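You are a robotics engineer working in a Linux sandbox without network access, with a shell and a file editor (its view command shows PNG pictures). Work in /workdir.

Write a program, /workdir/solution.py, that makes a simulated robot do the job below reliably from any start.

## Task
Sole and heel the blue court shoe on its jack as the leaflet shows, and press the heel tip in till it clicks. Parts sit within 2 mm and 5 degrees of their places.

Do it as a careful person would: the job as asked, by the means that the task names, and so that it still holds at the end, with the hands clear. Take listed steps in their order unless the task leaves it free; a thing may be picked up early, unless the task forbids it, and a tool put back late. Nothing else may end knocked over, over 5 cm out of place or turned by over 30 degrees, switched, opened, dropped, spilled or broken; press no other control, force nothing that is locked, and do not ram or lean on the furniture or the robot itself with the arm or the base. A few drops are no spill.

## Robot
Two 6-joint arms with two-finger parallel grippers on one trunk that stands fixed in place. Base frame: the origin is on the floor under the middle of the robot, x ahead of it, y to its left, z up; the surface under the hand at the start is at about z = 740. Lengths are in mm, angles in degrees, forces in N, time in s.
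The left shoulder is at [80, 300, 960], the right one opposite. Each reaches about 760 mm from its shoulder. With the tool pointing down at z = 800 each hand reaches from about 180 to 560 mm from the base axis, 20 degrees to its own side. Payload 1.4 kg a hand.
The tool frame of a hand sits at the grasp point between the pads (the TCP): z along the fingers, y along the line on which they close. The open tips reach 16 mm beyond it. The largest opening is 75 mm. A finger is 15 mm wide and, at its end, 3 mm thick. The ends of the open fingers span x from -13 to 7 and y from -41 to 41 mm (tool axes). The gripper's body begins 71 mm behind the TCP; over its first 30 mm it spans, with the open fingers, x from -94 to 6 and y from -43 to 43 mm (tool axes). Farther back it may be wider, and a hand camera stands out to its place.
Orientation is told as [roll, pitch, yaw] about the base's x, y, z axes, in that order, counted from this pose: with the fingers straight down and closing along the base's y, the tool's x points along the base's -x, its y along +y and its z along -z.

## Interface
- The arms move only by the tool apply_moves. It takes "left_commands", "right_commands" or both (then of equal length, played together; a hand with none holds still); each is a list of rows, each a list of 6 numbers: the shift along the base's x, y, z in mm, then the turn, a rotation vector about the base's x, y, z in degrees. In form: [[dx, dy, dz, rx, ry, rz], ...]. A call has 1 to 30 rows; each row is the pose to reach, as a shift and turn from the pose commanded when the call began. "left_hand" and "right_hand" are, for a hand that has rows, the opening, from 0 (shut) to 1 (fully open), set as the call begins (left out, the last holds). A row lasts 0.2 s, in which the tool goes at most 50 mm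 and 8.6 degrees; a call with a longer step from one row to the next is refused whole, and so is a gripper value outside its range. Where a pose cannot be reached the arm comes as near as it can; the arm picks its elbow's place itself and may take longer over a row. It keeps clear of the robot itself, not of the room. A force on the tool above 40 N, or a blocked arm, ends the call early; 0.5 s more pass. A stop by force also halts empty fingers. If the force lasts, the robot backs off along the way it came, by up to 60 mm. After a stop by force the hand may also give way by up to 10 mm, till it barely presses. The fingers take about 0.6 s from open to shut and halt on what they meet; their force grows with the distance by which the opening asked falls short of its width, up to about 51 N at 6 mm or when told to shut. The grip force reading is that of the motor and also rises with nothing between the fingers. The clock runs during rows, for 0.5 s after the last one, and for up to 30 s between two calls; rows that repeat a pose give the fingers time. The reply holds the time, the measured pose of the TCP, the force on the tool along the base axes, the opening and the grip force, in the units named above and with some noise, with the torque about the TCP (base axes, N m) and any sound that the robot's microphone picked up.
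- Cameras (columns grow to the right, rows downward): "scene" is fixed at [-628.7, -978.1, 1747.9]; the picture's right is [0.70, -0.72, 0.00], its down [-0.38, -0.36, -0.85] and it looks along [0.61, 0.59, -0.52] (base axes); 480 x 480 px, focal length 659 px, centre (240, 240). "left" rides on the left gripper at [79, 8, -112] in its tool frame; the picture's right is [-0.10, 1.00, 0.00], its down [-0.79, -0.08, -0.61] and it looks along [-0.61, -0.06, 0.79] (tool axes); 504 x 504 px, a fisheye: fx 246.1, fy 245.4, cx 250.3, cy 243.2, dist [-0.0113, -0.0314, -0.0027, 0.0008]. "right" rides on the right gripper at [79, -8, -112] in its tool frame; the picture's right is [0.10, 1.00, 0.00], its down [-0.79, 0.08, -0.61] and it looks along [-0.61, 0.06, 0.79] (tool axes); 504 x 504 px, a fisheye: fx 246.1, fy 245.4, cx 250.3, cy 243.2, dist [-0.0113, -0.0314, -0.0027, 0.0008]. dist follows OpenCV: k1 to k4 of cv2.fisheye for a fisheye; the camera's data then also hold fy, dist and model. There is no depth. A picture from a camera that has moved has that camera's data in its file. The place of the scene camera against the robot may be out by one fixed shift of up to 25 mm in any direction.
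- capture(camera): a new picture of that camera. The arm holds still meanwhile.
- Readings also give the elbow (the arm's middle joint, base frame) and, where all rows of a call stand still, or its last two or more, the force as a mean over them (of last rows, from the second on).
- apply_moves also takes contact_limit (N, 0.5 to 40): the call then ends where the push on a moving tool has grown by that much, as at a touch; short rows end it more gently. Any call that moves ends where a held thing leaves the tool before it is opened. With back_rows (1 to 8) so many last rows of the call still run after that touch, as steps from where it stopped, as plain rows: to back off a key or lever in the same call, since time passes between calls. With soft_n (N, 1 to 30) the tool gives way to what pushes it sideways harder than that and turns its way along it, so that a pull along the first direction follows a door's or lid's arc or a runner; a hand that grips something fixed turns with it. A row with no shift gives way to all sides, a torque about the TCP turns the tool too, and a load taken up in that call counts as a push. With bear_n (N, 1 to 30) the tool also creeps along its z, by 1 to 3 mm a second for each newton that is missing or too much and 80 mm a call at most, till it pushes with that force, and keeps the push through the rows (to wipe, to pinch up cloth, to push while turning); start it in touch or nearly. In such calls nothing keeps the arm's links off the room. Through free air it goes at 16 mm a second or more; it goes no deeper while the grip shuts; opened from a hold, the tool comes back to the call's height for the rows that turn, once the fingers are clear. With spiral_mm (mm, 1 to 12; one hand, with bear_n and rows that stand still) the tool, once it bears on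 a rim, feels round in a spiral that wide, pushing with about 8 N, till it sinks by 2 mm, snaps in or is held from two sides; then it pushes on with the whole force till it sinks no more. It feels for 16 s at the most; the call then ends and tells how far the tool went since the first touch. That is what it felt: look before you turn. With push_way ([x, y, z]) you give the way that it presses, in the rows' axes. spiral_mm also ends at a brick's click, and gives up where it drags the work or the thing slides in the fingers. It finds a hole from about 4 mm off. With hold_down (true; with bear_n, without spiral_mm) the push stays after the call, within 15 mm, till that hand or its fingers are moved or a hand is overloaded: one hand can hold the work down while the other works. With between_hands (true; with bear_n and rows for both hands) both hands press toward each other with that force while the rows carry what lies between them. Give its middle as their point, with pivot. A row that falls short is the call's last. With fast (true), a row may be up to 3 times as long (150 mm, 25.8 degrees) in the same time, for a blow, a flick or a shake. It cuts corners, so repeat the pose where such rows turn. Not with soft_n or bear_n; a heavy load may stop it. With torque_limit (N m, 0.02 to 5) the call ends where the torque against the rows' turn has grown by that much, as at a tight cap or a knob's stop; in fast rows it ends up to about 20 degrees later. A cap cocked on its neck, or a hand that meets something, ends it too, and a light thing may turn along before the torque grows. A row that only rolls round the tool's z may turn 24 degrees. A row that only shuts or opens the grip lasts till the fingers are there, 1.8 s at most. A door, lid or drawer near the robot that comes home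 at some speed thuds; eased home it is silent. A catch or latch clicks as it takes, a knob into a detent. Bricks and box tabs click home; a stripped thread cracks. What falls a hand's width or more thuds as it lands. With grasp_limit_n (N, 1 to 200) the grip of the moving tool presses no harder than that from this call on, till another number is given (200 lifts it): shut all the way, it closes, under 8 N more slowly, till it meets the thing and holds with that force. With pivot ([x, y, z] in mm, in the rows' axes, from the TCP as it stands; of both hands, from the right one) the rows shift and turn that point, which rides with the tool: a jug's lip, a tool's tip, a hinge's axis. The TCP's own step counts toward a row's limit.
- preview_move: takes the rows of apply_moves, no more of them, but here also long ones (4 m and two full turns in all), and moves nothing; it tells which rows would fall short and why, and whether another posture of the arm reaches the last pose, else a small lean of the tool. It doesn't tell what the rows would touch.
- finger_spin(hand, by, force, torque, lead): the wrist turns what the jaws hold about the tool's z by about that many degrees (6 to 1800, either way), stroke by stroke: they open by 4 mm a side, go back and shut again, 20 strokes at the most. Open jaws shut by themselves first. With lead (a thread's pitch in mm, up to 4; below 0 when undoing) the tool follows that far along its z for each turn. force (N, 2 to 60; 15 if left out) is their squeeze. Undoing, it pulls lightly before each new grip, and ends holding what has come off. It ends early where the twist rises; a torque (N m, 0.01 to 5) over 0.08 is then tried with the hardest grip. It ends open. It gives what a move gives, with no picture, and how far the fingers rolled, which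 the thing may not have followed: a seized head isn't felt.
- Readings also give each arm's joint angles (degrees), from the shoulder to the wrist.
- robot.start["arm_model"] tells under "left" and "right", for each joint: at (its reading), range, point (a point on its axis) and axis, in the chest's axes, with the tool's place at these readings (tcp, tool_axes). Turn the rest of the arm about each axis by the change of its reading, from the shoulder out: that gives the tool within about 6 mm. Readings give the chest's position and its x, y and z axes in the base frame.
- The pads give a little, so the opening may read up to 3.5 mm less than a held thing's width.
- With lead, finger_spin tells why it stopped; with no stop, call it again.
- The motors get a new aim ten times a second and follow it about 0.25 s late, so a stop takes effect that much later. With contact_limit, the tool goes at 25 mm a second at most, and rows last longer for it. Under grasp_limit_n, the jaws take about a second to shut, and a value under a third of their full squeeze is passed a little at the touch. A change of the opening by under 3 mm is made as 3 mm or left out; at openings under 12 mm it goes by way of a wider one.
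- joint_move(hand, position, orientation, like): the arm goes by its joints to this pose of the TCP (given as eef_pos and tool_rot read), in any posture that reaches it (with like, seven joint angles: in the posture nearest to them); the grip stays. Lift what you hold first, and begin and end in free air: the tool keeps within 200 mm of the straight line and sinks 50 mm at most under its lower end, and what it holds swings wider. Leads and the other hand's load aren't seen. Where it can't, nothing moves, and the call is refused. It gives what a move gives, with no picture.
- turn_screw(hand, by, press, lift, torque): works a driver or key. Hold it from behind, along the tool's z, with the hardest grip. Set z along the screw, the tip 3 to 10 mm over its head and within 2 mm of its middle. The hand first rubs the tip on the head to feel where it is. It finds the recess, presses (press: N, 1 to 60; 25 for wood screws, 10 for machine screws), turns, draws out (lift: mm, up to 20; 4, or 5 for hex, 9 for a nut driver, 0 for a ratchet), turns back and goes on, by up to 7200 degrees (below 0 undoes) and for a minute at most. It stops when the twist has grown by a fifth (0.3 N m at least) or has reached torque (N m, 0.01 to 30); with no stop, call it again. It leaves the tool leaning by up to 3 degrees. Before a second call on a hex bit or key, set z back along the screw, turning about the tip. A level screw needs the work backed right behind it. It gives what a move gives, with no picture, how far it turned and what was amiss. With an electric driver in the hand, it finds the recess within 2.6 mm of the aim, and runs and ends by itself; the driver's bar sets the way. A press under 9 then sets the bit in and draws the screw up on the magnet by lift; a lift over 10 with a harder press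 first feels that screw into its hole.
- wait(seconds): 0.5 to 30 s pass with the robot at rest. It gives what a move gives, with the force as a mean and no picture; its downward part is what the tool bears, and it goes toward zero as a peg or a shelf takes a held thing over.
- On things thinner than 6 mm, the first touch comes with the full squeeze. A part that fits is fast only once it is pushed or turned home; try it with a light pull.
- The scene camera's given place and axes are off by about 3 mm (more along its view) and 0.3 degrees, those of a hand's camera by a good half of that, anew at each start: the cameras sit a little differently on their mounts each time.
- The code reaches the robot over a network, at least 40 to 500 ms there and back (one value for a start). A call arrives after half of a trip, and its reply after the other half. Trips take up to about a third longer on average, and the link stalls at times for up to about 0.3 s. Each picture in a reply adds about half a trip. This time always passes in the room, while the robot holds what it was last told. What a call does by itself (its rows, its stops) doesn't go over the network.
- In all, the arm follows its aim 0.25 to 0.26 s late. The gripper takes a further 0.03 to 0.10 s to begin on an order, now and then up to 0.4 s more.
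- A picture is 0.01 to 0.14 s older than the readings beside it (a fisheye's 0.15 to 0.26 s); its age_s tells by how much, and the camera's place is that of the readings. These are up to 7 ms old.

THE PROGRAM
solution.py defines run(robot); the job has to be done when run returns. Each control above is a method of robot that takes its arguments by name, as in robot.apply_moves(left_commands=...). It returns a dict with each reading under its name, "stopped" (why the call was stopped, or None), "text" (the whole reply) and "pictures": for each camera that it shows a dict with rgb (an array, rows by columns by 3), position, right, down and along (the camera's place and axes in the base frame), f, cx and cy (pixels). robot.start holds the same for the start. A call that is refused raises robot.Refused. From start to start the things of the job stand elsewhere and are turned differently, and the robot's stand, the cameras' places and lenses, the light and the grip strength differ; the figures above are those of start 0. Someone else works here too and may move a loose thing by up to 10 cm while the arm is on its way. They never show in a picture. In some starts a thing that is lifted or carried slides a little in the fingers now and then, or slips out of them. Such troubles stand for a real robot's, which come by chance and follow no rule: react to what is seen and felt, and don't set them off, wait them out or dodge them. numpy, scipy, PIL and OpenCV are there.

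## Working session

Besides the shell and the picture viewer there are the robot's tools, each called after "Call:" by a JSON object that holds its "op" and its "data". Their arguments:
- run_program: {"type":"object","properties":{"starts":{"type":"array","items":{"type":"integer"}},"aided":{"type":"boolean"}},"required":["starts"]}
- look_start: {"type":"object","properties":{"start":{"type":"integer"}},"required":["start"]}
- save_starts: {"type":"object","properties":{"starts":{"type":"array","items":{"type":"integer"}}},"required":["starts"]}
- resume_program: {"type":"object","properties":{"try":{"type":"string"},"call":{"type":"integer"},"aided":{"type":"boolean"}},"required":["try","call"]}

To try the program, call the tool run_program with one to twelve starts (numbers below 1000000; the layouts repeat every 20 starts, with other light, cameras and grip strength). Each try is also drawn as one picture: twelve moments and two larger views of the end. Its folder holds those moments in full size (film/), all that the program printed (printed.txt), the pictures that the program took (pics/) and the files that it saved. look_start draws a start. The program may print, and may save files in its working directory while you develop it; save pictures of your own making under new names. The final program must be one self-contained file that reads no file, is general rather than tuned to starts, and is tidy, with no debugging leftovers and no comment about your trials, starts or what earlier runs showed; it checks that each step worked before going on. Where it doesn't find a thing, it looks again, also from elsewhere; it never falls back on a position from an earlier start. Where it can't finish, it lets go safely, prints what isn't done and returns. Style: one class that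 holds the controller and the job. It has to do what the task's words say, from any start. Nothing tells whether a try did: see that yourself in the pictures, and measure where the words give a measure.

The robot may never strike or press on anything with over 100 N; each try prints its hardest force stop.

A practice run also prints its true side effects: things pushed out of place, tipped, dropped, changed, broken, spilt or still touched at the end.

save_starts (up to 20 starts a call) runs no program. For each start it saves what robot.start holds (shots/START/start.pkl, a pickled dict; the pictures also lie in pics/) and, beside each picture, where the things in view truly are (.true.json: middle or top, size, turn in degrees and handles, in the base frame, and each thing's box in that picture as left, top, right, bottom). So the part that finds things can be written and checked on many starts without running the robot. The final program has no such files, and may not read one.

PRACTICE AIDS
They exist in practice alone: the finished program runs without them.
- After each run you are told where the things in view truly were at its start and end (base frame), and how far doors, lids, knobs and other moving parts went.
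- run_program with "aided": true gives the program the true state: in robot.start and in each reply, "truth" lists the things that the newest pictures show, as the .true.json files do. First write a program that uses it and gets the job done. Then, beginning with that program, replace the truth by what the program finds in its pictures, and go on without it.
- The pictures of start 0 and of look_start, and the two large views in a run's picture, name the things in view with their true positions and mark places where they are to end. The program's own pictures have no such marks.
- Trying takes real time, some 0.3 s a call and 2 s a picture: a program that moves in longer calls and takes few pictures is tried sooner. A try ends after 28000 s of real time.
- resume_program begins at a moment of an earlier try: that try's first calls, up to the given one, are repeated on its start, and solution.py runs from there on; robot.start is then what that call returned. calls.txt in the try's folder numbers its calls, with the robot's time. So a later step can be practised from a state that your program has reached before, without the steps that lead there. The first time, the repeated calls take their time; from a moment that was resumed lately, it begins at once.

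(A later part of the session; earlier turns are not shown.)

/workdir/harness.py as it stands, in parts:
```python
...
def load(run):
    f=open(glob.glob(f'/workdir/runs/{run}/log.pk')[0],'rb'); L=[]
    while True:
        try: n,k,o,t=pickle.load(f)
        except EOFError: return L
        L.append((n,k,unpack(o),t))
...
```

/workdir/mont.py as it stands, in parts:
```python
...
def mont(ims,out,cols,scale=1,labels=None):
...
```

Call:
{"op": "run_program", "data": {"starts": [306,318,303,312,319,304,300,301,307,311,313,316], "aided": false}}

```text
start 306: the program ran to its end; ended at 836 s after 431 calls; force stops 0; side effects: none; picture: runs/026_start306/film.png
truly, at the start (base frame, mm): steel shank middle [553.0, 273.0, 779.0], turned -176.0 degrees; leather sole middle [520.0, 192.0, 782.0], turned -176.0 degrees; cork filler middle [452.0, -28.0, 759.0], turned 176.0 degrees; rubber tread middle [582.0, -36.0, 760.0], turned 176.0 degrees; block heel middle [463.0, -206.0, 756.0], turned 54.0 degrees; heel plate middle [513.0, -120.0, 759.0], turned 176.0 degrees; heel tip middle [560.0, -213.0, 748.0], turned 70.0 degrees; black strap end middle [424.0, -314.0, 746.0], turned -90.0 degrees; white strap end middle [447.0, -254.0, 746.0], turned -90.0 degrees; black strap middle [535.0, -314.0, 743.0]; sole rest middle [518.0, 217.0, 770.0], turned -176.0 degrees; white strap middle [535.0, -255.0, 744.0]; cork sandal sole middle [535.0, -419.0, 760.0], turned 0.0 degrees; tagged party shoe middle [490.0, 500.0, 760.0], turned -2.0 degrees; white strap end middle [623.0, -254.0, 746.0], turned -90.0 degrees; unsoled court shoe middle [525.0, 71.0, 830.0], turned -180.0 degrees
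truly, at the end (base frame, mm): leather sole middle [526.0, 71.0, 869.0], turned 180.0 degrees; rubber tread middle [452.0, 73.0, 892.0], turned 180.0 degrees; block heel middle [616.0, 70.0, 867.0], turned 180.0 degrees; heel plate middle [617.0, 70.0, 884.0], turned 180.0 degrees; heel tip middle [616.0, 70.0, 884.0], turned 179.0 degrees; black strap end middle [424.0, -314.0, 746.0], turned -90.0 degrees; tagged party shoe middle [490.0, 500.0, 760.0], turned -2.0 degrees; white strap end middle [447.0, -254.0, 746.0], turned -90.0 degrees; cork sandal sole middle [535.0, -419.0, 760.0], turned 0.0 degrees; black strap middle [535.0, -314.0, 743.0]; white strap middle [535.0, -255.0, 744.0]; sole rest middle [518.0, 217.0, 770.0], turned -176.0 degrees; pink shoe box right lid wing middle [499.0, 614.0, 741.0], turned to 0.0 degrees (shut 90.0, open 0.0); black strap end middle [646.0, -314.0, 746.0], turned -90.0 degrees; white strap end middle [623.0, -254.0, 746.0], turned -90.0 degrees; unsoled court shoe middle [525.0, 71.0, 830.0], turned 180.0 degrees
truly, parts that move: pink shoe box right lid wing turns from 90 (shut) to 0 (open) degrees: 0 at the start, 0 to 0 on the way, 0 at the end; pink shoe box right inner wall turns from 90 (shut) to 0 (open) degrees: 0 at the start, 0 to 0 on the way, 0 at the end; pink shoe box right wall top turns from 90 (shut) to 0 (open) degrees: 0 at the start, 0 to 0 on the way, 0 at the end; pink shoe box right outer wall turns from 90 (shut) to 0 (open) degrees: 0 at the start, 0 to 0 on the way, 0 at the end; pink shoe box right back ear turns from 90 (shut) to 0 (open) degrees: 0 at the start, 0 to 0 on the way, 0 at the end; pink shoe box right front ear turns from 90 (shut) to 0 (open) degrees: -0 at the start, -0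 to -0 on the way, -0 at the end
The shoe is soled and heeled, and the tip has clicked home.

start 318: the program ran to its end; ended at 728 s after 454 calls; force stops 0; side effects: none; picture: runs/026_start318/film.png
truly, at the start (base frame, mm): steel shank middle [554.0, 200.0, 779.0], turned -178.0 degrees; leather sole middle [517.0, 120.0, 782.0], turned -178.0 degrees; cork filler middle [448.0, -134.0, 759.0], turned -178.0 degrees; rubber tread middle [578.0, -130.0, 760.0], turned -178.0 degrees; block heel middle [606.0, -294.0, 756.0], turned 66.0 degrees; heel plate middle [518.0, -220.0, 759.0], turned -178.0 degrees; heel tip middle [446.0, -331.0, 748.0], turned -91.0 degrees; white strap end middle [476.0, -352.0, 746.0], turned -91.0 degrees; black strap end middle [424.0, -414.0, 746.0], turned -90.0 degrees; tagged party shoe middle [490.0, 400.0, 760.0], turned -2.0 degrees; pink shoe box right inner wall middle [298.0, 426.0, 741.0], turned to 0.0 degrees (shut 90.0, open 0.0); white strap middle [564.0, -354.0, 744.0]; parts board middle [517.0, -172.0, 752.0], turned -88.0 degrees; black strap middle [535.0, -414.0, 743.0]; pink shoe box right wall top middle [298.0, 460.0, 741.0], turned to 0.0 degrees (shut 90.0, open 0.0); sole rest middle [516.0, 145.0, 770.0], turned -178.0 degrees
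truly, at the end (base frame, mm): leather sole middle [526.0, -29.0, 869.0], turned -180.0 degrees; rubber tread middle [452.0, -28.0, 892.0], turned -180.0 degrees; block heel middle [616.0, -30.0, 867.0], turned 180.0 degrees; heel plate middle [616.0, -30.0, 884.0], turned 179.0 degrees; heel tip middle [616.0, -30.0, 884.0], turned -180.0 degrees; black strap end middle [424.0, -414.0, 746.0], turned -90.0 degrees; tagged party shoe middle [490.0, 400.0, 760.0], turned -2.0 degrees; white strap end middle [476.0, -352.0, 746.0], turned -91.0 degrees; black strap middle [535.0, -414.0, 743.0]; pink shoe box right lid wing middle [499.0, 514.0, 741.0], turned to 0.0 degrees (shut 90.0, open 0.0); cork sandal sole middle [535.0, -519.0, 760.0], turned 0.0 degrees; white strap middle [564.0, -354.0, 744.0]; pink shoe box lid middle [497.0, 635.0, 741.0], turned to -0.0 degrees (shut 90.0, open 0.0); parts board middle [517.0, -172.0, 752.0], turned -88.0 degrees; sole rest middle [516.0, 145.0, 770.0], turned -178.0 degrees; black strap end middle [646.0, -414.0, 746.0], turned -90.0 degrees
truly, parts that move: pink shoe box right inner wall turns from 90 (shut) to 0 (open) degrees: 0 at the start, 0 to 0 on the way, 0 at the end; pink shoe box right wall top turns from 90 (shut) to 0 (open) degrees: 0 at the start, 0 to 0 on the way, 0 at the end; pink shoe box right outer wall turns from 90 (shut) to 0 (open) degrees: 0 at the start, 0 to 0 on the way, 0 at the end; pink shoe box right back ear turns from 90 (shut) to 0 (open) degrees: 0 at the start, 0 to 0 on the way, 0 at the end; pink shoe box right front ear turns from 90 (shut) to 0 (open) degrees: -0 at the start, -0 to -0 on the way, -0 at the end; pink shoe box right lid wing turns from 90 (shut) to 0 (open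) degrees: 0 at the start, 0 to 0 on the way, 0 at the end; pink shoe box tuck flap turns from 90 (shut) to 0 (open) degrees: -0 at the start, -0 to -0 on the way, -0 at the end; pink shoe box lid turns from 90 (shut) to 0 (open) degrees: -0 at the start, -0 to -0 on the way, -0 at the end
Trying again: the shank is not seen where it was.
The shoe is soled and heeled, and the tip has clicked home.

start 303: the program ran to its end; ended at 582 s after 342 calls; force stops 0; side effects: none; picture: runs/026_start303/film.png
truly, at the start (base frame, mm): steel shank middle [444.0, 133.0, 779.0], turned -176.0 degrees; leather sole middle [411.0, 52.0, 782.0], turned -176.0 degrees; cork filler middle [341.0, -178.0, 759.0], turned 177.0 degrees; rubber tread middle [471.0, -185.0, 760.0], turned 177.0 degrees; block heel middle [483.0, -356.0, 756.0], turned -128.0 degrees; heel plate middle [404.0, -269.0, 759.0], turned 177.0 degrees; heel tip middle [350.0, -267.0, 757.0], turned 152.0 degrees; tagged party shoe middle [390.0, 350.0, 760.0], turned -2.0 degrees; parts board middle [407.0, -221.0, 752.0], turned -93.0 degrees; white strap end middle [347.0, -404.0, 746.0], turned -90.0 degrees; white strap middle [435.0, -405.0, 744.0]; black strap middle [435.0, -464.0, 743.0]; pink shoe box right lid wing middle [399.0, 464.0, 741.0], turned to 0.0 degrees (shut 90.0, open 0.0); black strap end middle [324.0, -464.0, 746.0], turned -90.0 degrees; unsoled court shoe middle [425.0, -79.0, 830.0], turned -180.0 degrees; pink shoe box right back ear middle [297.0, 449.0, 741.0], turned to 0.0 degrees (shut 90.0, open 0.0)
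truly, at the end (base frame, mm): leather sole middle [426.0, -79.0, 869.0], turned -180.0 degrees; rubber tread middle [352.0, -77.0, 892.0], turned -179.0 degrees; block heel middle [516.0, -79.0, 867.0], turned 180.0 degrees; heel plate middle [516.0, -79.0, 884.0], turned -180.0 degrees; heel tip middle [516.0, -80.0, 884.0], turned 180.0 degrees; tagged party shoe middle [390.0, 350.0, 760.0], turned -2.0 degrees; white strap end middle [347.0, -404.0, 746.0], turned -90.0 degrees; black strap end middle [324.0, -464.0, 746.0], turned -90.0 degrees; pink shoe box right lid wing middle [399.0, 464.0, 741.0], turned to 0.0 degrees (shut 90.0, open 0.0); white strap middle [435.0, -405.0, 744.0]; black strap middle [435.0, -464.0, 743.0]; pink shoe box right inner wall middle [198.0, 376.0, 741.0], turned to 0.0 degrees (shut 90.0, open 0.0); cork sandal sole middle [435.0, -569.0, 760.0], turned 0.0 degrees; white strap end middle [523.0, -404.0, 746.0], turned -90.0 degrees; parts board middle [407.0, -221.0, 752.0], turned -93.0 degrees; pink shoe box lid middle [397.0, 585.0, 741.0], turned to -0.0 degrees (shut 90.0, open 0.0)
truly, parts that move: pink shoe box right lid wing turns from 90 (shut) to 0 (open) degrees: 0 at the start, 0 to 0 on the way, 0 at the end; pink shoe box right back ear turns from 90 (shut) to 0 (open) degrees: 0 at the start, 0 to 0 on the way, 0 at the end; pink shoe box right inner wall turns from 90 (shut) to 0 (open) degrees: 0 at the start, 0 to 0 on the way, 0 at the end; pink shoe box lid turns from 90 (shut) to 0 (open) degrees: -0 at the start, -0 to -0 on the way, -0 at the end; pink shoe box right wall top turns from 90 (shut) to 0 (open) degrees: 0 at the start, 0 to 0 on the way, 0 at the end; pink shoe box right outer wall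 turns from 90 (shut) to 0 (open) degrees: 0 at the start, 0 to 0 on the way, 0 at the end; pink shoe box tuck flap turns from 90 (shut) to 0 (open) degrees: -0 at the start, -0 to -0 on the way, -0 at the end; pink shoe box right front ear turns from 90 (shut) to 0 (open) degrees: -0 at the start, -0 to -0 on the way, -0 at the end
The shoe is soled and heeled, and the tip has clicked home.

start 312: the program ran to its end; ended at 671 s after 401 calls; force stops 0; side effects: none; picture: runs/026_start312/film.png
truly, at the start (base frame, mm): steel shank middle [408.0, 238.0, 779.0], turned -180.0 degrees; leather sole middle [368.0, 159.0, 782.0], turned -180.0 degrees; cork filler middle [301.0, -84.0, 759.0], turned -177.0 degrees; rubber tread middle [431.0, -78.0, 760.0], turned -177.0 degrees; block heel middle [447.0, -165.0, 764.0], turned -177.0 degrees; heel plate middle [373.0, -169.0, 759.0], turned -177.0 degrees; heel tip middle [416.0, -281.0, 748.0], turned 3.0 degrees; white strap middle [385.0, -305.0, 744.0]; white strap end middle [473.0, -304.0, 746.0], turned -90.0 degrees; black strap middle [385.0, -364.0, 743.0]; white strap end middle [297.0, -304.0, 746.0], turned -90.0 degrees; black strap end middle [496.0, -364.0, 746.0], turned -90.0 degrees; sole rest middle [368.0, 184.0, 770.0], turned -180.0 degrees; black strap end middle [274.0, -364.0, 746.0], turned -90.0 degrees; tagged party shoe middle [340.0, 450.0, 760.0], turned -2.0 degrees; cork sandal sole middle [385.0, -469.0, 760.0], turned 0.0 degrees
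truly, at the end (base frame, mm): leather sole middle [376.0, 20.0, 869.0], turned -180.0 degrees; rubber tread middle [301.0, 23.0, 892.0], turned -179.0 degrees; block heel middle [466.0, 20.0, 867.0], turned 180.0 degrees; heel plate middle [466.0, 20.0, 884.0], turned 180.0 degrees; heel tip middle [466.0, 20.0, 884.0], turned 180.0 degrees; tagged party shoe middle [340.0, 450.0, 760.0], turned -2.0 degrees; cork sandal sole middle [385.0, -469.0, 760.0], turned 0.0 degrees; black strap middle [385.0, -364.0, 743.0]; black strap end middle [274.0, -364.0, 746.0], turned -90.0 degrees; white strap end middle [297.0, -304.0, 746.0], turned -90.0 degrees; white strap middle [385.0, -305.0, 744.0]; black strap end middle [496.0, -364.0, 746.0], turned -90.0 degrees; white strap end middle [473.0, -304.0, 746.0], turned -90.0 degrees; sole rest middle [368.0, 184.0, 770.0], turned -180.0 degrees; pattern card middle [614.0, -470.0, 860.0], turned -90.0 degrees; parts board middle [371.0, -121.0, 752.0], turned -87.0 degrees
truly, parts that move: pink shoe box right lid wing turns from 90 (shut) to 0 (open) degrees: 0 at the start, 0 to 0 on the way, 0 at the end; pink shoe box lid turns from 90 (shut) to 0 (open) degrees: -0 at the start, -0 to -0 on the way, -0 at the end; pink shoe box back wall turns from 90 (shut) to 0 (open) degrees: -0 at the start, -0 to -0 on the way, -0 at the end; pink shoe box tuck flap turns from 90 (shut) to 0 (open) degrees: -0 at the start, -0 to -0 on the way, -0 at the end; pink shoe box right back ear turns from 90 (shut) to 0 (open) degrees: 0 at the start, 0 to 0 on the way, 0 at the end; pink shoe box right inner wall turns from 90 (shut) to 0 (open) degrees: 0 at the start, 0 to 0 on the way, 0 at the end; pink shoe box right outer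 wall turns from 90 (shut) to 0 (open) degrees: 0 at the start, 0 to 0 on the way, 0 at the end; pink shoe box right wall top turns from 90 (shut) to 0 (open) degrees: 0 at the start, 0 to 0 on the way, 0 at the end
The shoe is soled and heeled, and the tip has clicked home.

start 319: the program ran to its end; ended at 850 s after 429 calls; force stops 0; side effects: none; picture: runs/026_start319/film.png
truly, at the start (base frame, mm): steel shank middle [405.0, 190.0, 779.0], turned 176.0 degrees; leather sole middle [359.0, 115.0, 782.0], turned 176.0 degrees; cork filler middle [299.0, -129.0, 759.0], turned 176.0 degrees; rubber tread middle [429.0, -137.0, 760.0], turned 176.0 degrees; block heel middle [435.0, -226.0, 764.0], turned 176.0 degrees; heel plate middle [361.0, -221.0, 759.0], turned 176.0 degrees; heel tip middle [332.0, -314.0, 748.0], turned -70.0 degrees; white strap middle [385.0, -355.0, 744.0]; white strap end middle [473.0, -354.0, 746.0], turned -90.0 degrees; tagged party shoe middle [340.0, 400.0, 760.0], turned -2.0 degrees; white strap end middle [297.0, -354.0, 746.0], turned -90.0 degrees; black strap middle [385.0, -414.0, 743.0]; parts board middle [365.0, -173.0, 752.0], turned -94.0 degrees; black strap end middle [496.0, -414.0, 746.0], turned -90.0 degrees; sole rest middle [361.0, 140.0, 770.0], turned 176.0 degrees; black strap end middle [274.0, -414.0, 746.0], turned -90.0 degrees
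truly, at the end (base frame, mm): leather sole middle [375.0, -29.0, 869.0], turned 180.0 degrees; rubber tread middle [302.0, -28.0, 892.0], turned 180.0 degrees; block heel middle [466.0, -29.0, 867.0], turned -180.0 degrees; heel plate middle [467.0, -30.0, 884.0], turned -180.0 degrees; heel tip middle [466.0, -30.0, 884.0], turned 180.0 degrees; tagged party shoe middle [340.0, 400.0, 760.0], turned -2.0 degrees; white strap end middle [297.0, -354.0, 746.0], turned -90.0 degrees; black strap middle [385.0, -414.0, 743.0]; white strap middle [385.0, -355.0, 744.0]; black strap end middle [274.0, -414.0, 746.0], turned -90.0 degrees; cork sandal sole middle [385.0, -519.0, 760.0], turned 0.0 degrees; white strap end middle [473.0, -354.0, 746.0], turned -90.0 degrees; black strap end middle [496.0, -414.0, 746.0], turned -90.0 degrees; parts board middle [365.0, -173.0, 752.0], turned -94.0 degrees; pattern card middle [614.0, -520.0, 860.0], turned -90.0 degrees; sole rest middle [362.0, 139.0, 770.0], turned 175.0 degrees
truly, parts that move: pink shoe box right inner wall turns from 90 (shut) to 0 (open) degrees: 0 at the start, 0 to 0 on the way, 0 at the end; pink shoe box right outer wall turns from 90 (shut) to 0 (open) degrees: 0 at the start, 0 to 0 on the way, 0 at the end; pink shoe box tuck flap turns from 90 (shut) to 0 (open) degrees: -0 at the start, -0 to -0 on the way, -0 at the end; pink shoe box right lid wing turns from 90 (shut) to 0 (open) degrees: 0 at the start, 0 to 0 on the way, 0 at the end; pink shoe box right back ear turns from 90 (shut) to 0 (open) degrees: 0 at the start, 0 to 0 on the way, 0 at the end; pink shoe box lid turns from 90 (shut) to 0 (open) degrees: -0 at the start, -0 to -0 on the way, -0 at the end; pink shoe box back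 wall turns from 90 (shut) to 0 (open) degrees: -0 at the start, -0 to -0 on the way, -0 at the end; pink shoe box right wall top turns from 90 (shut) to 0 (open) degrees: 0 at the start, 0 to 0 on the way, 0 at the end
Trying again: the right hand does not get there.
Trying again: the tip does not sit in its holder.
The shoe is soled and heeled, and the tip has clicked home.

start 304: the program ran to its end; ended at 983 s after 503 calls; force stops 0; side effects: none; picture: runs/026_start304/film.png
truly, at the start (base frame, mm): steel shank middle [542.0, 294.0, 779.0], turned -179.0 degrees; leather sole middle [504.0, 215.0, 782.0], turned -179.0 degrees; cork filler middle [454.0, -49.0, 759.0], turned -179.0 degrees; rubber tread middle [584.0, -47.0, 760.0], turned -179.0 degrees; block heel middle [399.0, -215.0, 756.0], turned -2.0 degrees; heel plate middle [523.0, -136.0, 759.0], turned -179.0 degrees; heel tip middle [557.0, -231.0, 748.0], turned -108.0 degrees; black strap end middle [424.0, -314.0, 746.0], turned -90.0 degrees; white strap end middle [447.0, -254.0, 746.0], turned -90.0 degrees; sole rest middle [504.0, 240.0, 770.0], turned -179.0 degrees; black strap middle [535.0, -314.0, 743.0]; white strap middle [535.0, -255.0, 744.0]; cork sandal sole middle [535.0, -419.0, 760.0], turned 0.0 degrees; tagged party shoe middle [490.0, 500.0, 760.0], turned -2.0 degrees; white strap end middle [623.0, -254.0, 746.0], turned -89.0 degrees; unsoled court shoe middle [525.0, 71.0, 830.0], turned -180.0 degrees
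truly, at the end (base frame, mm): leather sole middle [526.0, 70.0, 869.0], turned 180.0 degrees; rubber tread middle [452.0, 72.0, 893.0], turned 180.0 degrees; block heel middle [616.0, 70.0, 867.0], turned 180.0 degrees; heel plate middle [616.0, 70.0, 884.0], turned -180.0 degrees; heel tip middle [616.0, 69.0, 884.0], turned 179.0 degrees; black strap end middle [424.0, -314.0, 746.0], turned -90.0 degrees; tagged party shoe middle [490.0, 500.0, 760.0], turned -2.0 degrees; white strap end middle [447.0, -254.0, 746.0], turned -90.0 degrees; cork sandal sole middle [535.0, -419.0, 760.0], turned 0.0 degrees; sole rest middle [504.0, 240.0, 770.0], turned -179.0 degrees; black strap middle [535.0, -314.0, 743.0]; white strap middle [535.0, -255.0, 744.0]; black strap end middle [646.0, -314.0, 746.0], turned -90.0 degrees; white strap end middle [623.0, -254.0, 746.0], turned -89.0 degrees; unsoled court shoe middle [525.0, 71.0, 830.0], turned 180.0 degrees; parts board middle [522.0, -89.0, 752.0], turned -89.0 degrees
truly, parts that move: pink shoe box right inner wall turns from 90 (shut) to 0 (open) degrees: 0 at the start, 0 to 0 on the way, 0 at the end; pink shoe box right wall top turns from 90 (shut) to 0 (open) degrees: 0 at the start, 0 to 0 on the way, 0 at the end; pink shoe box right outer wall turns from 90 (shut) to 0 (open) degrees: 0 at the start, 0 to 0 on the way, 0 at the end; pink shoe box right back ear turns from 90 (shut) to 0 (open) degrees: 0 at the start, 0 to 0 on the way, 0 at the end; pink shoe box right lid wing turns from 90 (shut) to 0 (open) degrees: 0 at the start, 0 to 0 on the way, 0 at the end
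Trying again: the heel has left the fingers.
The shoe is soled and heeled, and the tip has clicked home.

start 300: the program ran to its end; ended at 587 s after 385 calls; force stops 0; side effects: none; picture: runs/026_start300/film.png
truly, at the start (base frame, mm): steel shank middle [457.0, 172.0, 779.0], turned 178.0 degrees; leather sole middle [415.0, 94.0, 782.0], turned 178.0 degrees; cork filler middle [347.0, -144.0, 759.0], turned -177.0 degrees; rubber tread middle [477.0, -137.0, 760.0], turned -177.0 degrees; block heel middle [493.0, -225.0, 764.0], turned -177.0 degrees; heel plate middle [419.0, -228.0, 759.0], turned -177.0 degrees; heel tip middle [321.0, -311.0, 750.0], turned -155.0 degrees; white strap end middle [347.0, -354.0, 746.0], turned -90.0 degrees; white strap middle [435.0, -355.0, 744.0]; tagged party shoe middle [390.0, 400.0, 760.0], turned -2.0 degrees; parts board middle [417.0, -180.0, 752.0], turned -87.0 degrees; black strap middle [435.0, -414.0, 743.0]; black strap end middle [324.0, -414.0, 746.0], turned -90.0 degrees; white strap end middle [523.0, -354.0, 746.0], turned -90.0 degrees; sole rest middle [416.0, 120.0, 770.0], turned 178.0 degrees; black strap end middle [546.0, -414.0, 746.0], turned -90.0 degrees
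truly, at the end (base frame, mm): leather sole middle [425.0, -29.0, 869.0], turned -180.0 degrees; rubber tread middle [352.0, -27.0, 893.0], turned 180.0 degrees; block heel middle [516.0, -29.0, 867.0], turned -180.0 degrees; heel plate middle [516.0, -30.0, 884.0], turned -179.0 degrees; heel tip middle [516.0, -30.0, 884.0], turned -180.0 degrees; tagged party shoe middle [390.0, 400.0, 760.0], turned -2.0 degrees; black strap end middle [324.0, -414.0, 746.0], turned -90.0 degrees; white strap end middle [347.0, -354.0, 746.0], turned -90.0 degrees; black strap middle [435.0, -414.0, 743.0]; white strap middle [435.0, -355.0, 744.0]; cork sandal sole middle [435.0, -519.0, 760.0], turned 0.0 degrees; pink shoe box right inner wall middle [198.0, 426.0, 741.0], turned to 0.0 degrees (shut 90.0, open 0.0); white strap end middle [523.0, -354.0, 746.0], turned -90.0 degrees; black strap end middle [546.0, -414.0, 746.0], turned -90.0 degrees; parts board middle [417.0, -180.0, 752.0], turned -87.0 degrees; pink shoe box tuck flap middle [492.0, 635.0, 741.0], turned to -0.0 degrees (shut 90.0, open 0.0)
truly, parts that move: pink shoe box right lid wing turns from 90 (shut) to 0 (open) degrees: 0 at the start, 0 to 0 on the way, 0 at the end; pink shoe box right inner wall turns from 90 (shut) to 0 (open) degrees: 0 at the start, 0 to 0 on the way, 0 at the end; pink shoe box lid turns from 90 (shut) to 0 (open) degrees: -0 at the start, -0 to -0 on the way, -0 at the end; pink shoe box right wall top turns from 90 (shut) to 0 (open) degrees: 0 at the start, 0 to 0 on the way, 0 at the end; pink shoe box right back ear turns from 90 (shut) to 0 (open) degrees: 0 at the start, 0 to 0 on the way, 0 at the end; pink shoe box tuck flap turns from 90 (shut) to 0 (open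) degrees: -0 at the start, -0 to -0 on the way, -0 at the end; pink shoe box right outer wall turns from 90 (shut) to 0 (open) degrees: 0 at the start, 0 to 0 on the way, 0 at the end; pink shoe box back wall turns from 90 (shut) to 0 (open) degrees: -0 at the start, -0 to -0 on the way, -0 at the end
The shoe is soled and heeled, and the tip has clicked home.

start 301: the program ran to its end; ended at 716 s after 352 calls; force stops 0; side effects: none; picture: runs/026_start301/film.png
truly, at the start (base frame, mm): steel shank middle [412.0, 174.0, 779.0], turned 177.0 degrees; leather sole middle [369.0, 97.0, 782.0], turned 177.0 degrees; cork filler middle [301.0, -170.0, 759.0], turned 175.0 degrees; rubber tread middle [431.0, -180.0, 760.0], turned 175.0 degrees; block heel middle [435.0, -269.0, 764.0], turned 175.0 degrees; heel plate middle [361.0, -263.0, 759.0], turned 175.0 degrees; heel tip middle [248.0, -245.0, 755.0], turned -47.0 degrees; white strap middle [385.0, -355.0, 744.0]; white strap end middle [473.0, -354.0, 746.0], turned -90.0 degrees; parts board middle [366.0, -215.0, 752.0], turned -95.0 degrees; tagged party shoe middle [340.0, 400.0, 760.0], turned -2.0 degrees; white strap end middle [297.0, -354.0, 746.0], turned -90.0 degrees; black strap middle [385.0, -414.0, 743.0]; black strap end middle [496.0, -414.0, 746.0], turned -90.0 degrees; black strap end middle [274.0, -414.0, 746.0], turned -90.0 degrees; sole rest middle [370.0, 122.0, 770.0], turned 177.0 degrees
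truly, at the end (base frame, mm): leather sole middle [376.0, -30.0, 869.0], turned -180.0 degrees; rubber tread middle [302.0, -28.0, 892.0], turned 180.0 degrees; block heel middle [466.0, -30.0, 867.0], turned -180.0 degrees; heel plate middle [466.0, -30.0, 884.0], turned 180.0 degrees; heel tip middle [466.0, -30.0, 884.0], turned 180.0 degrees; tagged party shoe middle [340.0, 400.0, 760.0], turned -2.0 degrees; white strap end middle [297.0, -354.0, 746.0], turned -90.0 degrees; black strap end middle [274.0, -414.0, 746.0], turned -90.0 degrees; black strap middle [385.0, -414.0, 743.0]; white strap middle [385.0, -355.0, 744.0]; cork sandal sole middle [385.0, -519.0, 760.0], turned 0.0 degrees; pink shoe box right lid wing middle [349.0, 514.0, 741.0], turned to 0.0 degrees (shut 90.0, open 0.0); pink shoe box right back ear middle [247.0, 499.0, 741.0], turned to 0.0 degrees (shut 90.0, open 0.0); white strap end middle [473.0, -354.0, 746.0], turned -90.0 degrees; black strap end middle [496.0, -414.0, 746.0], turned -90.0 degrees; parts board middle [366.0, -215.0, 752.0], turned -95.0 degrees
truly, parts that move: pink shoe box right lid wing turns from 90 (shut) to 0 (open) degrees: 0 at the start, 0 to 0 on the way, 0 at the end; pink shoe box right back ear turns from 90 (shut) to 0 (open) degrees: 0 at the start, 0 to 0 on the way, 0 at the end; pink shoe box lid turns from 90 (shut) to 0 (open) degrees: -0 at the start, -0 to -0 on the way, -0 at the end; pink shoe box back wall turns from 90 (shut) to 0 (open) degrees: -0 at the start, -0 to -0 on the way, -0 at the end; pink shoe box right inner wall turns from 90 (shut) to 0 (open) degrees: 0 at the start, 0 to 0 on the way, 0 at the end; pink shoe box right wall top turns from 90 (shut) to 0 (open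) degrees: 0 at the start, 0 to 0 on the way, 0 at the end; pink shoe box right outer wall turns from 90 (shut) to 0 (open) degrees: 0 at the start, 0 to 0 on the way, 0 at the end
The shoe is soled and heeled, and the tip has clicked home.

start 307: the program ran to its end; ended at 602 s after 390 calls; force stops 0; side effects: none; picture: runs/026_start307/film.png
truly, at the start (base frame, mm): steel shank middle [507.0, 192.0, 779.0], turned 177.0 degrees; leather sole middle [463.0, 116.0, 782.0], turned 177.0 degrees; cork filler middle [407.0, -148.0, 759.0], turned -180.0 degrees; rubber tread middle [537.0, -148.0, 760.0], turned -180.0 degrees; block heel middle [554.0, -312.0, 756.0], turned 166.0 degrees; heel plate middle [474.0, -236.0, 759.0], turned -180.0 degrees; heel tip middle [560.0, -247.0, 756.0], turned -175.0 degrees; white strap end middle [397.0, -354.0, 746.0], turned -90.0 degrees; tagged party shoe middle [440.0, 400.0, 760.0], turned -2.0 degrees; white strap middle [485.0, -355.0, 744.0]; black strap end middle [374.0, -414.0, 746.0], turned -90.0 degrees; parts board middle [475.0, -188.0, 752.0], turned -90.0 degrees; black strap middle [485.0, -414.0, 743.0]; sole rest middle [464.0, 141.0, 770.0], turned 177.0 degrees; white strap end middle [573.0, -354.0, 746.0], turned -90.0 degrees; pink shoe box right inner wall middle [248.0, 426.0, 741.0], turned to 0.0 degrees (shut 90.0, open 0.0)
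truly, at the end (base frame, mm): leather sole middle [476.0, -29.0, 869.0], turned 180.0 degrees; rubber tread middle [402.0, -27.0, 892.0], turned 180.0 degrees; block heel middle [566.0, -30.0, 867.0], turned 180.0 degrees; heel plate middle [567.0, -30.0, 884.0], turned 180.0 degrees; heel tip middle [566.0, -30.0, 884.0], turned 179.0 degrees; black strap end middle [374.0, -414.0, 746.0], turned -90.0 degrees; white strap end middle [397.0, -354.0, 746.0], turned -90.0 degrees; tagged party shoe middle [440.0, 400.0, 760.0], turned -2.0 degrees; black strap middle [485.0, -414.0, 743.0]; white strap middle [485.0, -355.0, 744.0]; pink shoe box right lid wing middle [449.0, 514.0, 741.0], turned to 0.0 degrees (shut 90.0, open 0.0); cork sandal sole middle [485.0, -519.0, 760.0], turned 0.0 degrees; white strap end middle [573.0, -354.0, 746.0], turned -90.0 degrees; parts board middle [474.0, -188.0, 752.0], turned -90.0 degrees; black strap end middle [596.0, -414.0, 746.0], turned -90.0 degrees; pink shoe box lid middle [447.0, 635.0, 741.0], turned to -0.0 degrees (shut 90.0, open 0.0)
truly, parts that move: pink shoe box right inner wall turns from 90 (shut) to 0 (open) degrees: 0 at the start, 0 to 0 on the way, 0 at the end; pink shoe box right back ear turns from 90 (shut) to 0 (open) degrees: 0 at the start, 0 to 0 on the way, 0 at the end; pink shoe box right wall top turns from 90 (shut) to 0 (open) degrees: 0 at the start, 0 to 0 on the way, 0 at the end; pink shoe box right outer wall turns from 90 (shut) to 0 (open) degrees: 0 at the start, 0 to 0 on the way, 0 at the end; pink shoe box right lid wing turns from 90 (shut) to 0 (open) degrees: 0 at the start, 0 to 0 on the way, 0 at the end; pink shoe box lid turns from 90 (shut) to 0 (open) degrees: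 -0 at the start, -0 to -0 on the way, -0 at the end
The shoe is soled and heeled, and the tip has clicked home.

start 311: the program ran to its end; ended at 669 s after 359 calls; force stops 0; side effects: none; picture: runs/026_start311/film.png
truly, at the start (base frame, mm): steel shank middle [512.0, 260.0, 779.0], turned -180.0 degrees; leather sole middle [473.0, 181.0, 782.0], turned -180.0 degrees; cork filler middle [396.0, -93.0, 759.0], turned 180.0 degrees; rubber tread middle [526.0, -94.0, 760.0], turned 180.0 degrees; block heel middle [534.0, -232.0, 761.0], turned 143.0 degrees; heel plate middle [462.0, -182.0, 759.0], turned 180.0 degrees; heel tip middle [393.0, -228.0, 749.0], turned 19.0 degrees; white strap end middle [397.0, -304.0, 746.0], turned -90.0 degrees; black strap end middle [374.0, -364.0, 746.0], turned -90.0 degrees; white strap middle [485.0, -305.0, 744.0]; black strap middle [485.0, -364.0, 743.0]; sole rest middle [472.0, 207.0, 770.0], turned -180.0 degrees; tagged party shoe middle [440.0, 450.0, 760.0], turned -2.0 degrees; white strap end middle [573.0, -304.0, 746.0], turned -90.0 degrees; parts board middle [463.0, -134.0, 752.0], turned -90.0 degrees; cork sandal sole middle [485.0, -469.0, 760.0], turned 0.0 degrees
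truly, at the end (base frame, mm): leather sole middle [475.0, 22.0, 869.0], turned -179.0 degrees; rubber tread middle [402.0, 23.0, 892.0], turned -179.0 degrees; block heel middle [566.0, 23.0, 867.0], turned -179.0 degrees; heel plate middle [566.0, 23.0, 885.0], turned -179.0 degrees; heel tip middle [566.0, 23.0, 885.0], turned -179.0 degrees; black strap end middle [374.0, -364.0, 746.0], turned -90.0 degrees; white strap end middle [397.0, -304.0, 746.0], turned -90.0 degrees; tagged party shoe middle [440.0, 450.0, 760.0], turned -2.0 degrees; pink shoe box right inner wall middle [248.0, 476.0, 741.0], turned to 0.0 degrees (shut 90.0, open 0.0); pink shoe box right wall top middle [248.0, 510.0, 741.0], turned to 0.0 degrees (shut 90.0, open 0.0); cork sandal sole middle [485.0, -469.0, 760.0], turned 0.0 degrees; black strap middle [485.0, -364.0, 743.0]; pink shoe box right back ear middle [347.0, 549.0, 741.0], turned to 0.0 degrees (shut 90.0, open 0.0); pink shoe box right outer wall middle [248.0, 545.0, 741.0], turned to 0.0 degrees (shut 90.0, open 0.0); white strap middle [485.0, -305.0, 744.0]; pink shoe box right lid wing middle [449.0, 564.0, 741.0], turned to 0.0 degrees (shut 90.0, open 0.0)
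truly, parts that move: pink shoe box right inner wall turns from 90 (shut) to 0 (open) degrees: 0 at the start, 0 to 0 on the way, 0 at the end; pink shoe box right wall top turns from 90 (shut) to 0 (open) degrees: 0 at the start, 0 to 0 on the way, 0 at the end; pink shoe box right back ear turns from 90 (shut) to 0 (open) degrees: 0 at the start, 0 to 0 on the way, 0 at the end; pink shoe box right outer wall turns from 90 (shut) to 0 (open) degrees: 0 at the start, 0 to 0 on the way, 0 at the end; pink shoe box right lid wing turns from 90 (shut) to 0 (open) degrees: 0 at the start, 0 to 0 on the way, 0 at the end
The shoe is soled and heeled, and the tip has clicked home.

start 313: the program ran to its end; ended at 641 s after 375 calls; force stops 0; side effects: none; picture: runs/026_start313/film.png
truly, at the start (base frame, mm): steel shank middle [465.0, 223.0, 779.0], turned 180.0 degrees; leather sole middle [425.0, 145.0, 782.0], turned 180.0 degrees; cork filler middle [357.0, -98.0, 759.0], turned 180.0 degrees; rubber tread middle [487.0, -98.0, 760.0], turned 180.0 degrees; block heel middle [488.0, -251.0, 756.0], turned 13.0 degrees; heel plate middle [424.0, -186.0, 759.0], turned -180.0 degrees; heel tip middle [345.0, -268.0, 748.0], turned 11.0 degrees; white strap middle [435.0, -305.0, 744.0]; white strap end middle [347.0, -304.0, 746.0], turned -90.0 degrees; black strap middle [435.0, -364.0, 743.0]; black strap end middle [324.0, -364.0, 746.0], turned -90.0 degrees; white strap end middle [523.0, -304.0, 746.0], turned -90.0 degrees; sole rest middle [425.0, 170.0, 770.0], turned -180.0 degrees; tagged party shoe middle [390.0, 450.0, 760.0], turned -2.0 degrees; black strap end middle [546.0, -364.0, 746.0], turned -90.0 degrees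; parts board middle [425.0, -138.0, 752.0], turned -90.0 degrees
truly, at the end (base frame, mm): leather sole middle [426.0, 21.0, 869.0], turned -180.0 degrees; rubber tread middle [352.0, 23.0, 892.0], turned 180.0 degrees; block heel middle [516.0, 21.0, 867.0], turned -180.0 degrees; heel plate middle [516.0, 21.0, 884.0], turned -180.0 degrees; heel tip middle [516.0, 21.0, 884.0], turned 179.0 degrees; black strap end middle [324.0, -364.0, 746.0], turned -90.0 degrees; tagged party shoe middle [390.0, 450.0, 760.0], turned -2.0 degrees; white strap end middle [347.0, -304.0, 746.0], turned -90.0 degrees; cork sandal sole middle [435.0, -469.0, 760.0], turned 0.0 degrees; black strap middle [435.0, -364.0, 743.0]; white strap middle [435.0, -305.0, 744.0]; white strap end middle [523.0, -304.0, 746.0], turned -90.0 degrees; black strap end middle [546.0, -364.0, 746.0], turned -90.0 degrees; sole rest middle [425.0, 169.0, 770.0], turned 180.0 degrees; parts board middle [424.0, -139.0, 752.0], turned -90.0 degrees; pattern card middle [664.0, -470.0, 860.0], turned -90.0 degrees
truly, parts that move: pink shoe box right back ear turns from 90 (shut) to 0 (open) degrees: 0 at the start, 0 to 0 on the way, 0 at the end; pink shoe box right inner wall turns from 90 (shut) to 0 (open) degrees: 0 at the start, 0 to 0 on the way, 0 at the end; pink shoe box right lid wing turns from 90 (shut) to 0 (open) degrees: 0 at the start, 0 to 0 on the way, 0 at the end; pink shoe box right wall top turns from 90 (shut) to 0 (open) degrees: 0 at the start, 0 to 0 on the way, 0 at the end; pink shoe box right outer wall turns from 90 (shut) to 0 (open) degrees: 0 at the start, 0 to 0 on the way, 0 at the end; pink shoe box lid turns from 90 (shut) to 0 (open) degrees: -0 at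 the start, -0 to -0 on the way, -0 at the end; pink shoe box tuck flap turns from 90 (shut) to 0 (open) degrees: -0 at the start, -0 to -0 on the way, -0 at the end; pink shoe box right front ear turns from 90 (shut) to 0 (open) degrees: -0 at the start, -0 to -0 on the way, -0 at the end
The shoe is soled and heeled, and the tip has clicked home.

start 316: the program ran to its end; ended at 644 s after 411 calls; force stops 0; side effects: none; picture: runs/026_start316/film.png
truly, at the start (base frame, mm): steel shank middle [454.0, 225.0, 779.0], turned 178.0 degrees; leather sole middle [412.0, 147.0, 782.0], turned 178.0 degrees; cork filler middle [357.0, -98.0, 759.0], turned -180.0 degrees; rubber tread middle [487.0, -98.0, 760.0], turned -180.0 degrees; block heel middle [500.0, -243.0, 760.0], turned 137.0 degrees; heel plate middle [424.0, -186.0, 759.0], turned -180.0 degrees; heel tip middle [390.0, -241.0, 748.0], turned 4.0 degrees; white strap middle [435.0, -305.0, 744.0]; white strap end middle [347.0, -304.0, 746.0], turned -90.0 degrees; black strap middle [435.0, -364.0, 743.0]; black strap end middle [324.0, -364.0, 746.0], turned -90.0 degrees; white strap end middle [523.0, -304.0, 746.0], turned -90.0 degrees; sole rest middle [413.0, 172.0, 770.0], turned 178.0 degrees; tagged party shoe middle [390.0, 450.0, 760.0], turned -2.0 degrees; black strap end middle [546.0, -364.0, 746.0], turned -90.0 degrees; parts board middle [425.0, -138.0, 752.0], turned -90.0 degrees
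truly, at the end (base frame, mm): leather sole middle [425.0, 21.0, 869.0], turned 180.0 degrees; rubber tread middle [352.0, 22.0, 892.0], turned 180.0 degrees; block heel middle [516.0, 20.0, 867.0], turned -180.0 degrees; heel plate middle [517.0, 20.0, 884.0], turned -180.0 degrees; heel tip middle [516.0, 21.0, 884.0], turned -180.0 degrees; black strap end middle [324.0, -364.0, 746.0], turned -90.0 degrees; tagged party shoe middle [390.0, 450.0, 760.0], turned -2.0 degrees; white strap end middle [347.0, -304.0, 746.0], turned -90.0 degrees; cork sandal sole middle [435.0, -469.0, 760.0], turned 0.0 degrees; black strap middle [435.0, -364.0, 743.0]; white strap middle [435.0, -305.0, 744.0]; white strap end middle [523.0, -304.0, 746.0], turned -90.0 degrees; black strap end middle [546.0, -364.0, 746.0], turned -90.0 degrees; sole rest middle [413.0, 172.0, 770.0], turned 178.0 degrees; parts board middle [425.0, -137.0, 752.0], turned -90.0 degrees; pattern card middle [664.0, -470.0, 860.0], turned -90.0 degrees
truly, parts that move: pink shoe box right back ear turns from 90 (shut) to 0 (open) degrees: 0 at the start, 0 to 0 on the way, 0 at the end; pink shoe box right inner wall turns from 90 (shut) to 0 (open) degrees: 0 at the start, 0 to 0 on the way, 0 at the end; pink shoe box right lid wing turns from 90 (shut) to 0 (open) degrees: 0 at the start, 0 to 0 on the way, 0 at the end; pink shoe box right wall top turns from 90 (shut) to 0 (open) degrees: 0 at the start, 0 to 0 on the way, 0 at the end; pink shoe box lid turns from 90 (shut) to 0 (open) degrees: -0 at the start, -0 to -0 on the way, -0 at the end; pink shoe box tuck flap turns from 90 (shut) to 0 (open) degrees: -0 at the start, -0 to -0 on the way, -0 at the end
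The shoe is soled and heeled, and the tip has clicked home.
```

```bash
cd /workdir; cp solution.py /tmp/solution_026.py; rm -rf /tmp/src_026; cp -r src /tmp/src_026; ls runs/026_start318 runs/026_start318/film; for s in 318 319 304; do echo == $s; cat runs/026_start$s/printed.txt; grep -n -i "thud\|stopp\|snap\|click" runs/026_start$s/calls.txt | head; done; head -5 runs/026_start318/calls.txt
```

```text
runs/026_start318:
calls.txt
film
film.png
pics
printed.txt
solution.py

runs/026_start318/film:
00_0s.png
01_25s.png
02_72s.png
03_98s.png
04_129s.png
05_181s.png
06_226s.png
07_314s.png
08_391s.png
09_482s.png
10_664s.png
11_728s.png
== 318
Trying again: the shank is not seen where it was.
The shoe is soled and heeled, and the tip has clicked home.
== 319
Trying again: the right hand does not get there.
Trying again: the tip does not sit in its holder.
The shoe is soled and heeled, and the tip has clicked home.
== 304
Trying again: the heel has left the fingers.
The shoe is soled and heeled, and the tip has clicked home.
1 1.0 s joint_move
2 3.8 s apply_moves
3 3.9 s capture
4 9.5 s apply_moves
5 9.6 s capture
```

View /workdir/runs/026_start318/film.png

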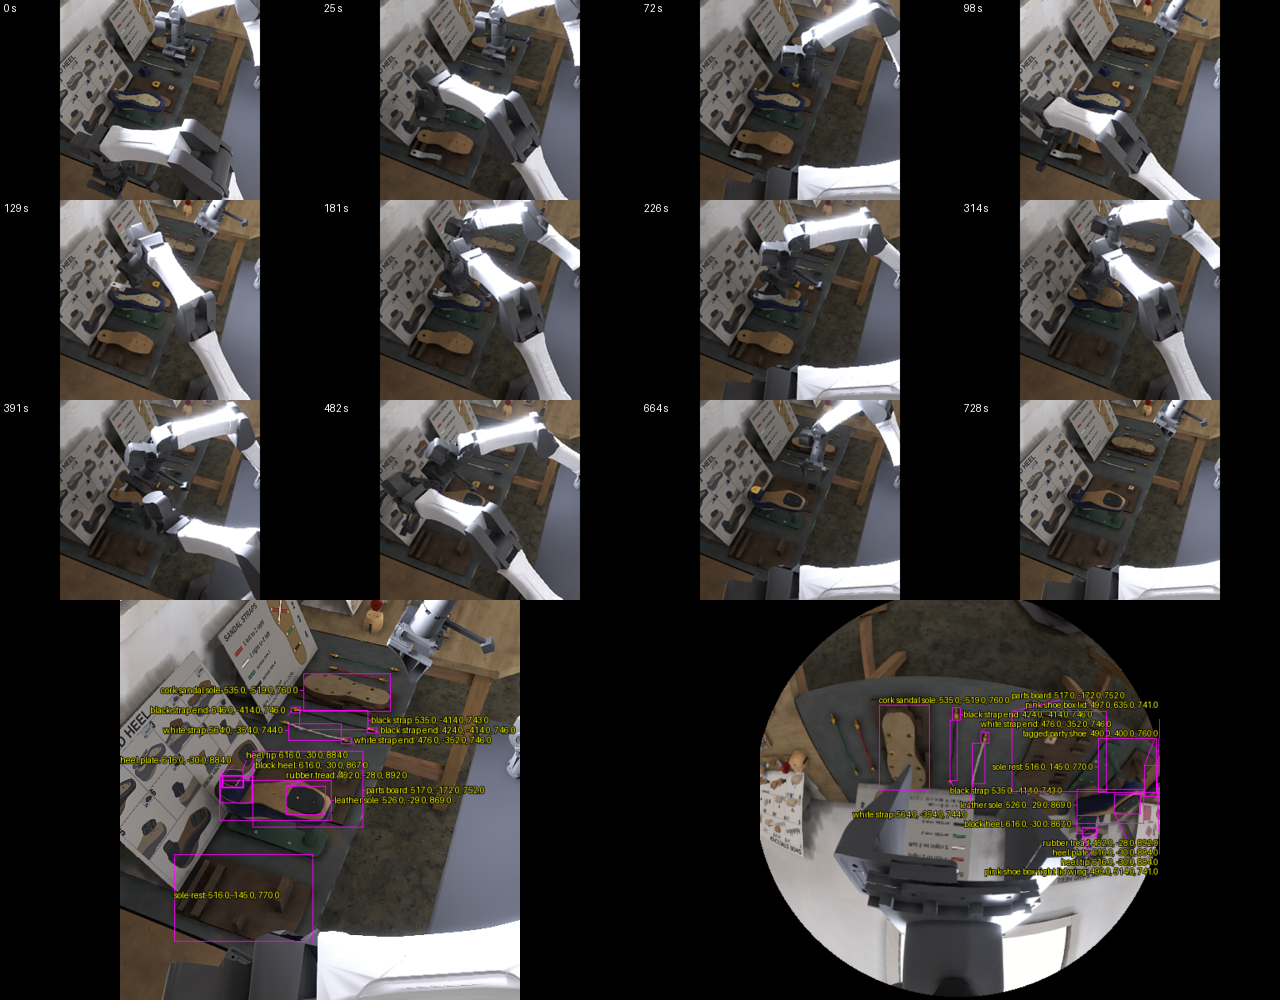

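```bash
cd /workdir; ls runs/026_start318/pics | head -8; ls runs/026_start318/pics | wc -l; cat /tmp/m1.py; cat mont.py; python3 - <<'E'
import json,glob
f=sorted(glob.glob('/workdir/runs/026_start318/pics/*.json'))
print(len(f)); print(open(f[20]).read()[:900])
E
```

```text
000_left.json
000_left.png
000_right.json
000_right.png
000_scene.json
000_scene.png
003_left.json
003_left.png
432
import sys,glob,json,cv2,numpy as np
run=sys.argv[1]; caps=[int(l.split()[0]) for l in open(f'/workdir/runs/{run}/calls.txt') if 'capture' in l]
P=sorted(p for p in glob.glob(f'/workdir/runs/{run}/pics/*.png') if '/000_' not in p); assert len(P)==len(caps),(len(P),len(caps))
ims=[]
for n in map(int,sys.argv[2:]):
    x=P[caps.index(n)]; j=json.load(open(x[:-4]+'.json')); print(n,x.split('/')[-1],j['position'],j['along']); ims.append(cv2.imread(x)[::-1,::-1].copy()); cv2.putText(ims[-1],str(n),(5,25),0,.8,(0,255,255),2)
ims+=[0*ims[0]]*(-len(ims)%3)
cv2.imwrite('/workdir/v/a.png',np.vstack([np.hstack(ims[i:i+3]) for i in range(0,len(ims),3)]))
import cv2,numpy as np
def mont(ims,out,cols,scale=1,labels=None):
    ims=[cv2.imread(f) if isinstance(f,str) else np.ascontiguousarray(f[...,::-1]) for f in ims]
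    ims=[cv2.resize(i,None,fx=scale,fy=scale,interpolation=cv2.INTER_CUBIC if scale>1 else cv2.INTER_AREA) for i in ims]
    w=max(i.shape[1] for i in ims);h=max(i.shape[0] for i in ims)
    rows=(len(ims)+cols-1)//cols
    M=np.zeros((h*rows,w*cols,3),np.uint8)
    for k,i in enumerate(ims):
        if labels is not None: cv2.putText(i,str(labels[k]),(3,16),0,.55,(0,255,255),2)
        M[(k//cols)*h:(k//cols)*h+i.shape[0],(k%cols)*w:(k%cols)*w+i.shape[1]]=i
    cv2.imwrite(out,M)
216
{"position": [398.0, 196.6, 833.9], "right": [-0.0078, 0.9996, 0.028], "down": [0.2308, -0.0255, 0.9726], "along": [0.973, 0.014, -0.2305], "f": 246.1, "cx": 250.3, "cy": 243.2, "fy": 245.4, "dist": [-0.0113, -0.0314, -0.0027, 0.0008], "model": "fisheye", "age_s": 0.201}
```

```bash
cd /workdir; python3 - <<'E'
import json,glob,numpy as np
for s in (318,):
    P=sorted(p for p in glob.glob(f'/workdir/runs/026_start{s}/pics/*.json') if '/000_' not in p)
    caps=[l.split()[:2] for l in open(f'/workdir/runs/026_start{s}/calls.txt') if 'capture' in l]
    print(' | '.join('%s %ss %s %s'%(c[0],c[1].split('.')[0],p.split('_')[-1][0],' '.join('%d'%v for v in json.load(open(p))['position'])) for c,p in list(zip(caps,P))[:100]))
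E
```

```text
3 3s l 371 50 1158 | 5 9s l 474 18 1137 | 7 14s l 459 108 991 | 9 17s l 395 -6 1030 | 11 20s l 483 172 969 | 13 25s l 424 77 968 | 15 27s l 473 220 972 | 17 30s l 458 244 1011 | 21 37s r 478 -120 1116 | 23 43s r 501 -165 996 | 25 45s r 390 -56 1022 | 27 49s r 456 -221 961 | 29 55s r 374 -171 953 | 31 59s r 447 -280 939 | 33 72s r 464 -244 978 | 36 78s l 397 196 870 | 38 81s l 397 195 848 | 41 85s l 398 196 833 | 43 88s l 398 196 824 | 46 94s l 523 237 944 | 48 97s l 536 311 928 | 50 100s l 465 221 924 | 51 108s l 466 221 924 | 53 110s l 382 213 888 | 55 113s l 380 211 871 | 58 117s l 382 210 856 | 60 120s l 383 210 847 | 63 124s l 382 212 880 | 65 129s l 398 -11 1005 | 67 133s l 398 -10 997 | 68 134s r 498 -153 1031 | 70 136s l 397 -15 981 | 71 136s r 498 -153 1031 | 80 156s l 397 -15 981 | 81 157s r 498 -153 1031 | 84 162s l 396 -15 981 | 85 163s r 498 -153 1031 | 89 171s l 397 -14 981 | 90 172s r 498 -153 1031 | 92 174s l 396 -15 977 | 93 174s r 498 -153 1031 | 95 177s l 396 -14 968 | 96 177s r 498 -153 1031 | 98 179s l 396 -15 952 | 99 180s r 498 -153 1031 | 102 185s l 398 -17 949 | 103 186s r 498 -152 1031 | 105 188s l 398 -16 943 | 106 189s r 499 -152 1031 | 108 191s l 397 -17 942 | 109 191s r 499 -152 1031 | 111 193s l 397 -17 939 | 112 194s r 499 -152 1031 | 115 197s l 400 -17 973 | 116 198s r 499 -152 1031 | 119 207s r 345 -158 894 | 121 210s r 342 -150 876 | 124 214s r 341 -138 862 | 126 217s r 343 -137 852 | 129 220s r 345 -151 885 | 131 226s r 352 -16 1024 | 134 233s l 450 200 943 | 135 234s r 350 -14 1006 | 137 235s l 450 200 943 | 138 236s r 348 -11 1001 | 143 246s l 451 199 943 | 144 247s r 349 -11 995 | 146 250s l 451 199 943 | 147 250s r 349 -11 998 | 152 261s l 451 199 944 | 153 261s r 350 -11 997 | 155 263s l 451 199 944 | 156 264s r 350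 -11 990 | 158 265s l 451 199 944 | 159 266s r 350 -11 987 | 162 270s l 452 198 944 | 163 270s r 350 -12 1023 | 166 278s l 395 121 874 | 168 281s l 394 119 851 | 171 285s l 395 119 835 | 173 287s l 397 118 827 | 176 291s l 397 120 858 | 178 295s l 410 -23 983 | 181 302s l 408 -24 963 | 182 302s r 465 -173 1037 | 184 304s l 409 -24 959 | 185 304s r 465 -172 1037 | 188 309s l 410 -24 958 | 189 309s r 465 -172 1037 | 191 311s l 409 -24 951 | 192 312s r 465 -172 1037 | 194 314s l 409 -25 934 | 195 315s r 465 -172 1037 | 200 325s l 409 -25 928 | 201 325s r 465 -172 1037 | 203 327s l 410 -25 923 | 204 328s r 465 -172 1037 | 206 329s l 410 -25 919 | 207 330s r 465 -172 1037 | 210 334s l 411 -25 952
```

```bash
cd /workdir; cat > /tmp/hid.py <<'E'
import json,glob,numpy as np,cv2,sys
sys.path.insert(0,'/workdir')
from mont import mont
C={0:(425,-29),8:(425,-29),1:(375,-29),5:(375,-29),10:(375,-29),19:(375,-29),2:(475,71),3:(425,-79),4:(525,71),6:(525,71),7:(475,-29),9:(425,121),14:(425,121),11:(475,21),12:(375,21),13:(425,21),16:(425,21),17:(425,21),15:(475,121),18:(525,-29)}
ims=[];lab=[]
for d in sorted(glob.glob(f'/workdir/runs/{sys.argv[1]}_start*')):
    s=int(d.split('start')[1]); cx,cy=C[s%20]
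    P=sorted(p for p in glob.glob(d+'/pics/*.json') if '/000_' not in p); J=[json.load(open(p)) for p in P]
    pos=np.array([j['position'] for j in J])
    low=pos[:,2]<900
    a=np.flatnonzero(low&(pos[:,1]<cy-60)&(np.arange(len(P))>25))[0]
    b=np.flatnonzero(low&(pos[:,1]>cy+90)&(np.arange(len(P))>a+12))[0]
    for k in (b-2,b-1):
        j=J[k]; v=np.array([cx+10,cy,875])-pos[k]; x,y,z=v@j['right'],v@j['down'],v@j['along']; r=np.hypot(x,y); t=np.arctan2(r,z)
        u,w=j['cx']+j['f']*t*x/r,j['cy']+j['f']*t*y/r
        im=cv2.imread(P[k][:-5]+'.png'); im=cv2.getRectSubPix(im,(300,300),(float(np.clip(u,150,354)),float(np.clip(w,150,354))))[::-1,::-1]
        ims.append(im[...,::-1].copy()); lab.append(f'{s}')
mont(ims,'/workdir/v/hid.png',6,1,lab)
E
python3 /tmp/hid.py 026
```

```text
(no output)
```

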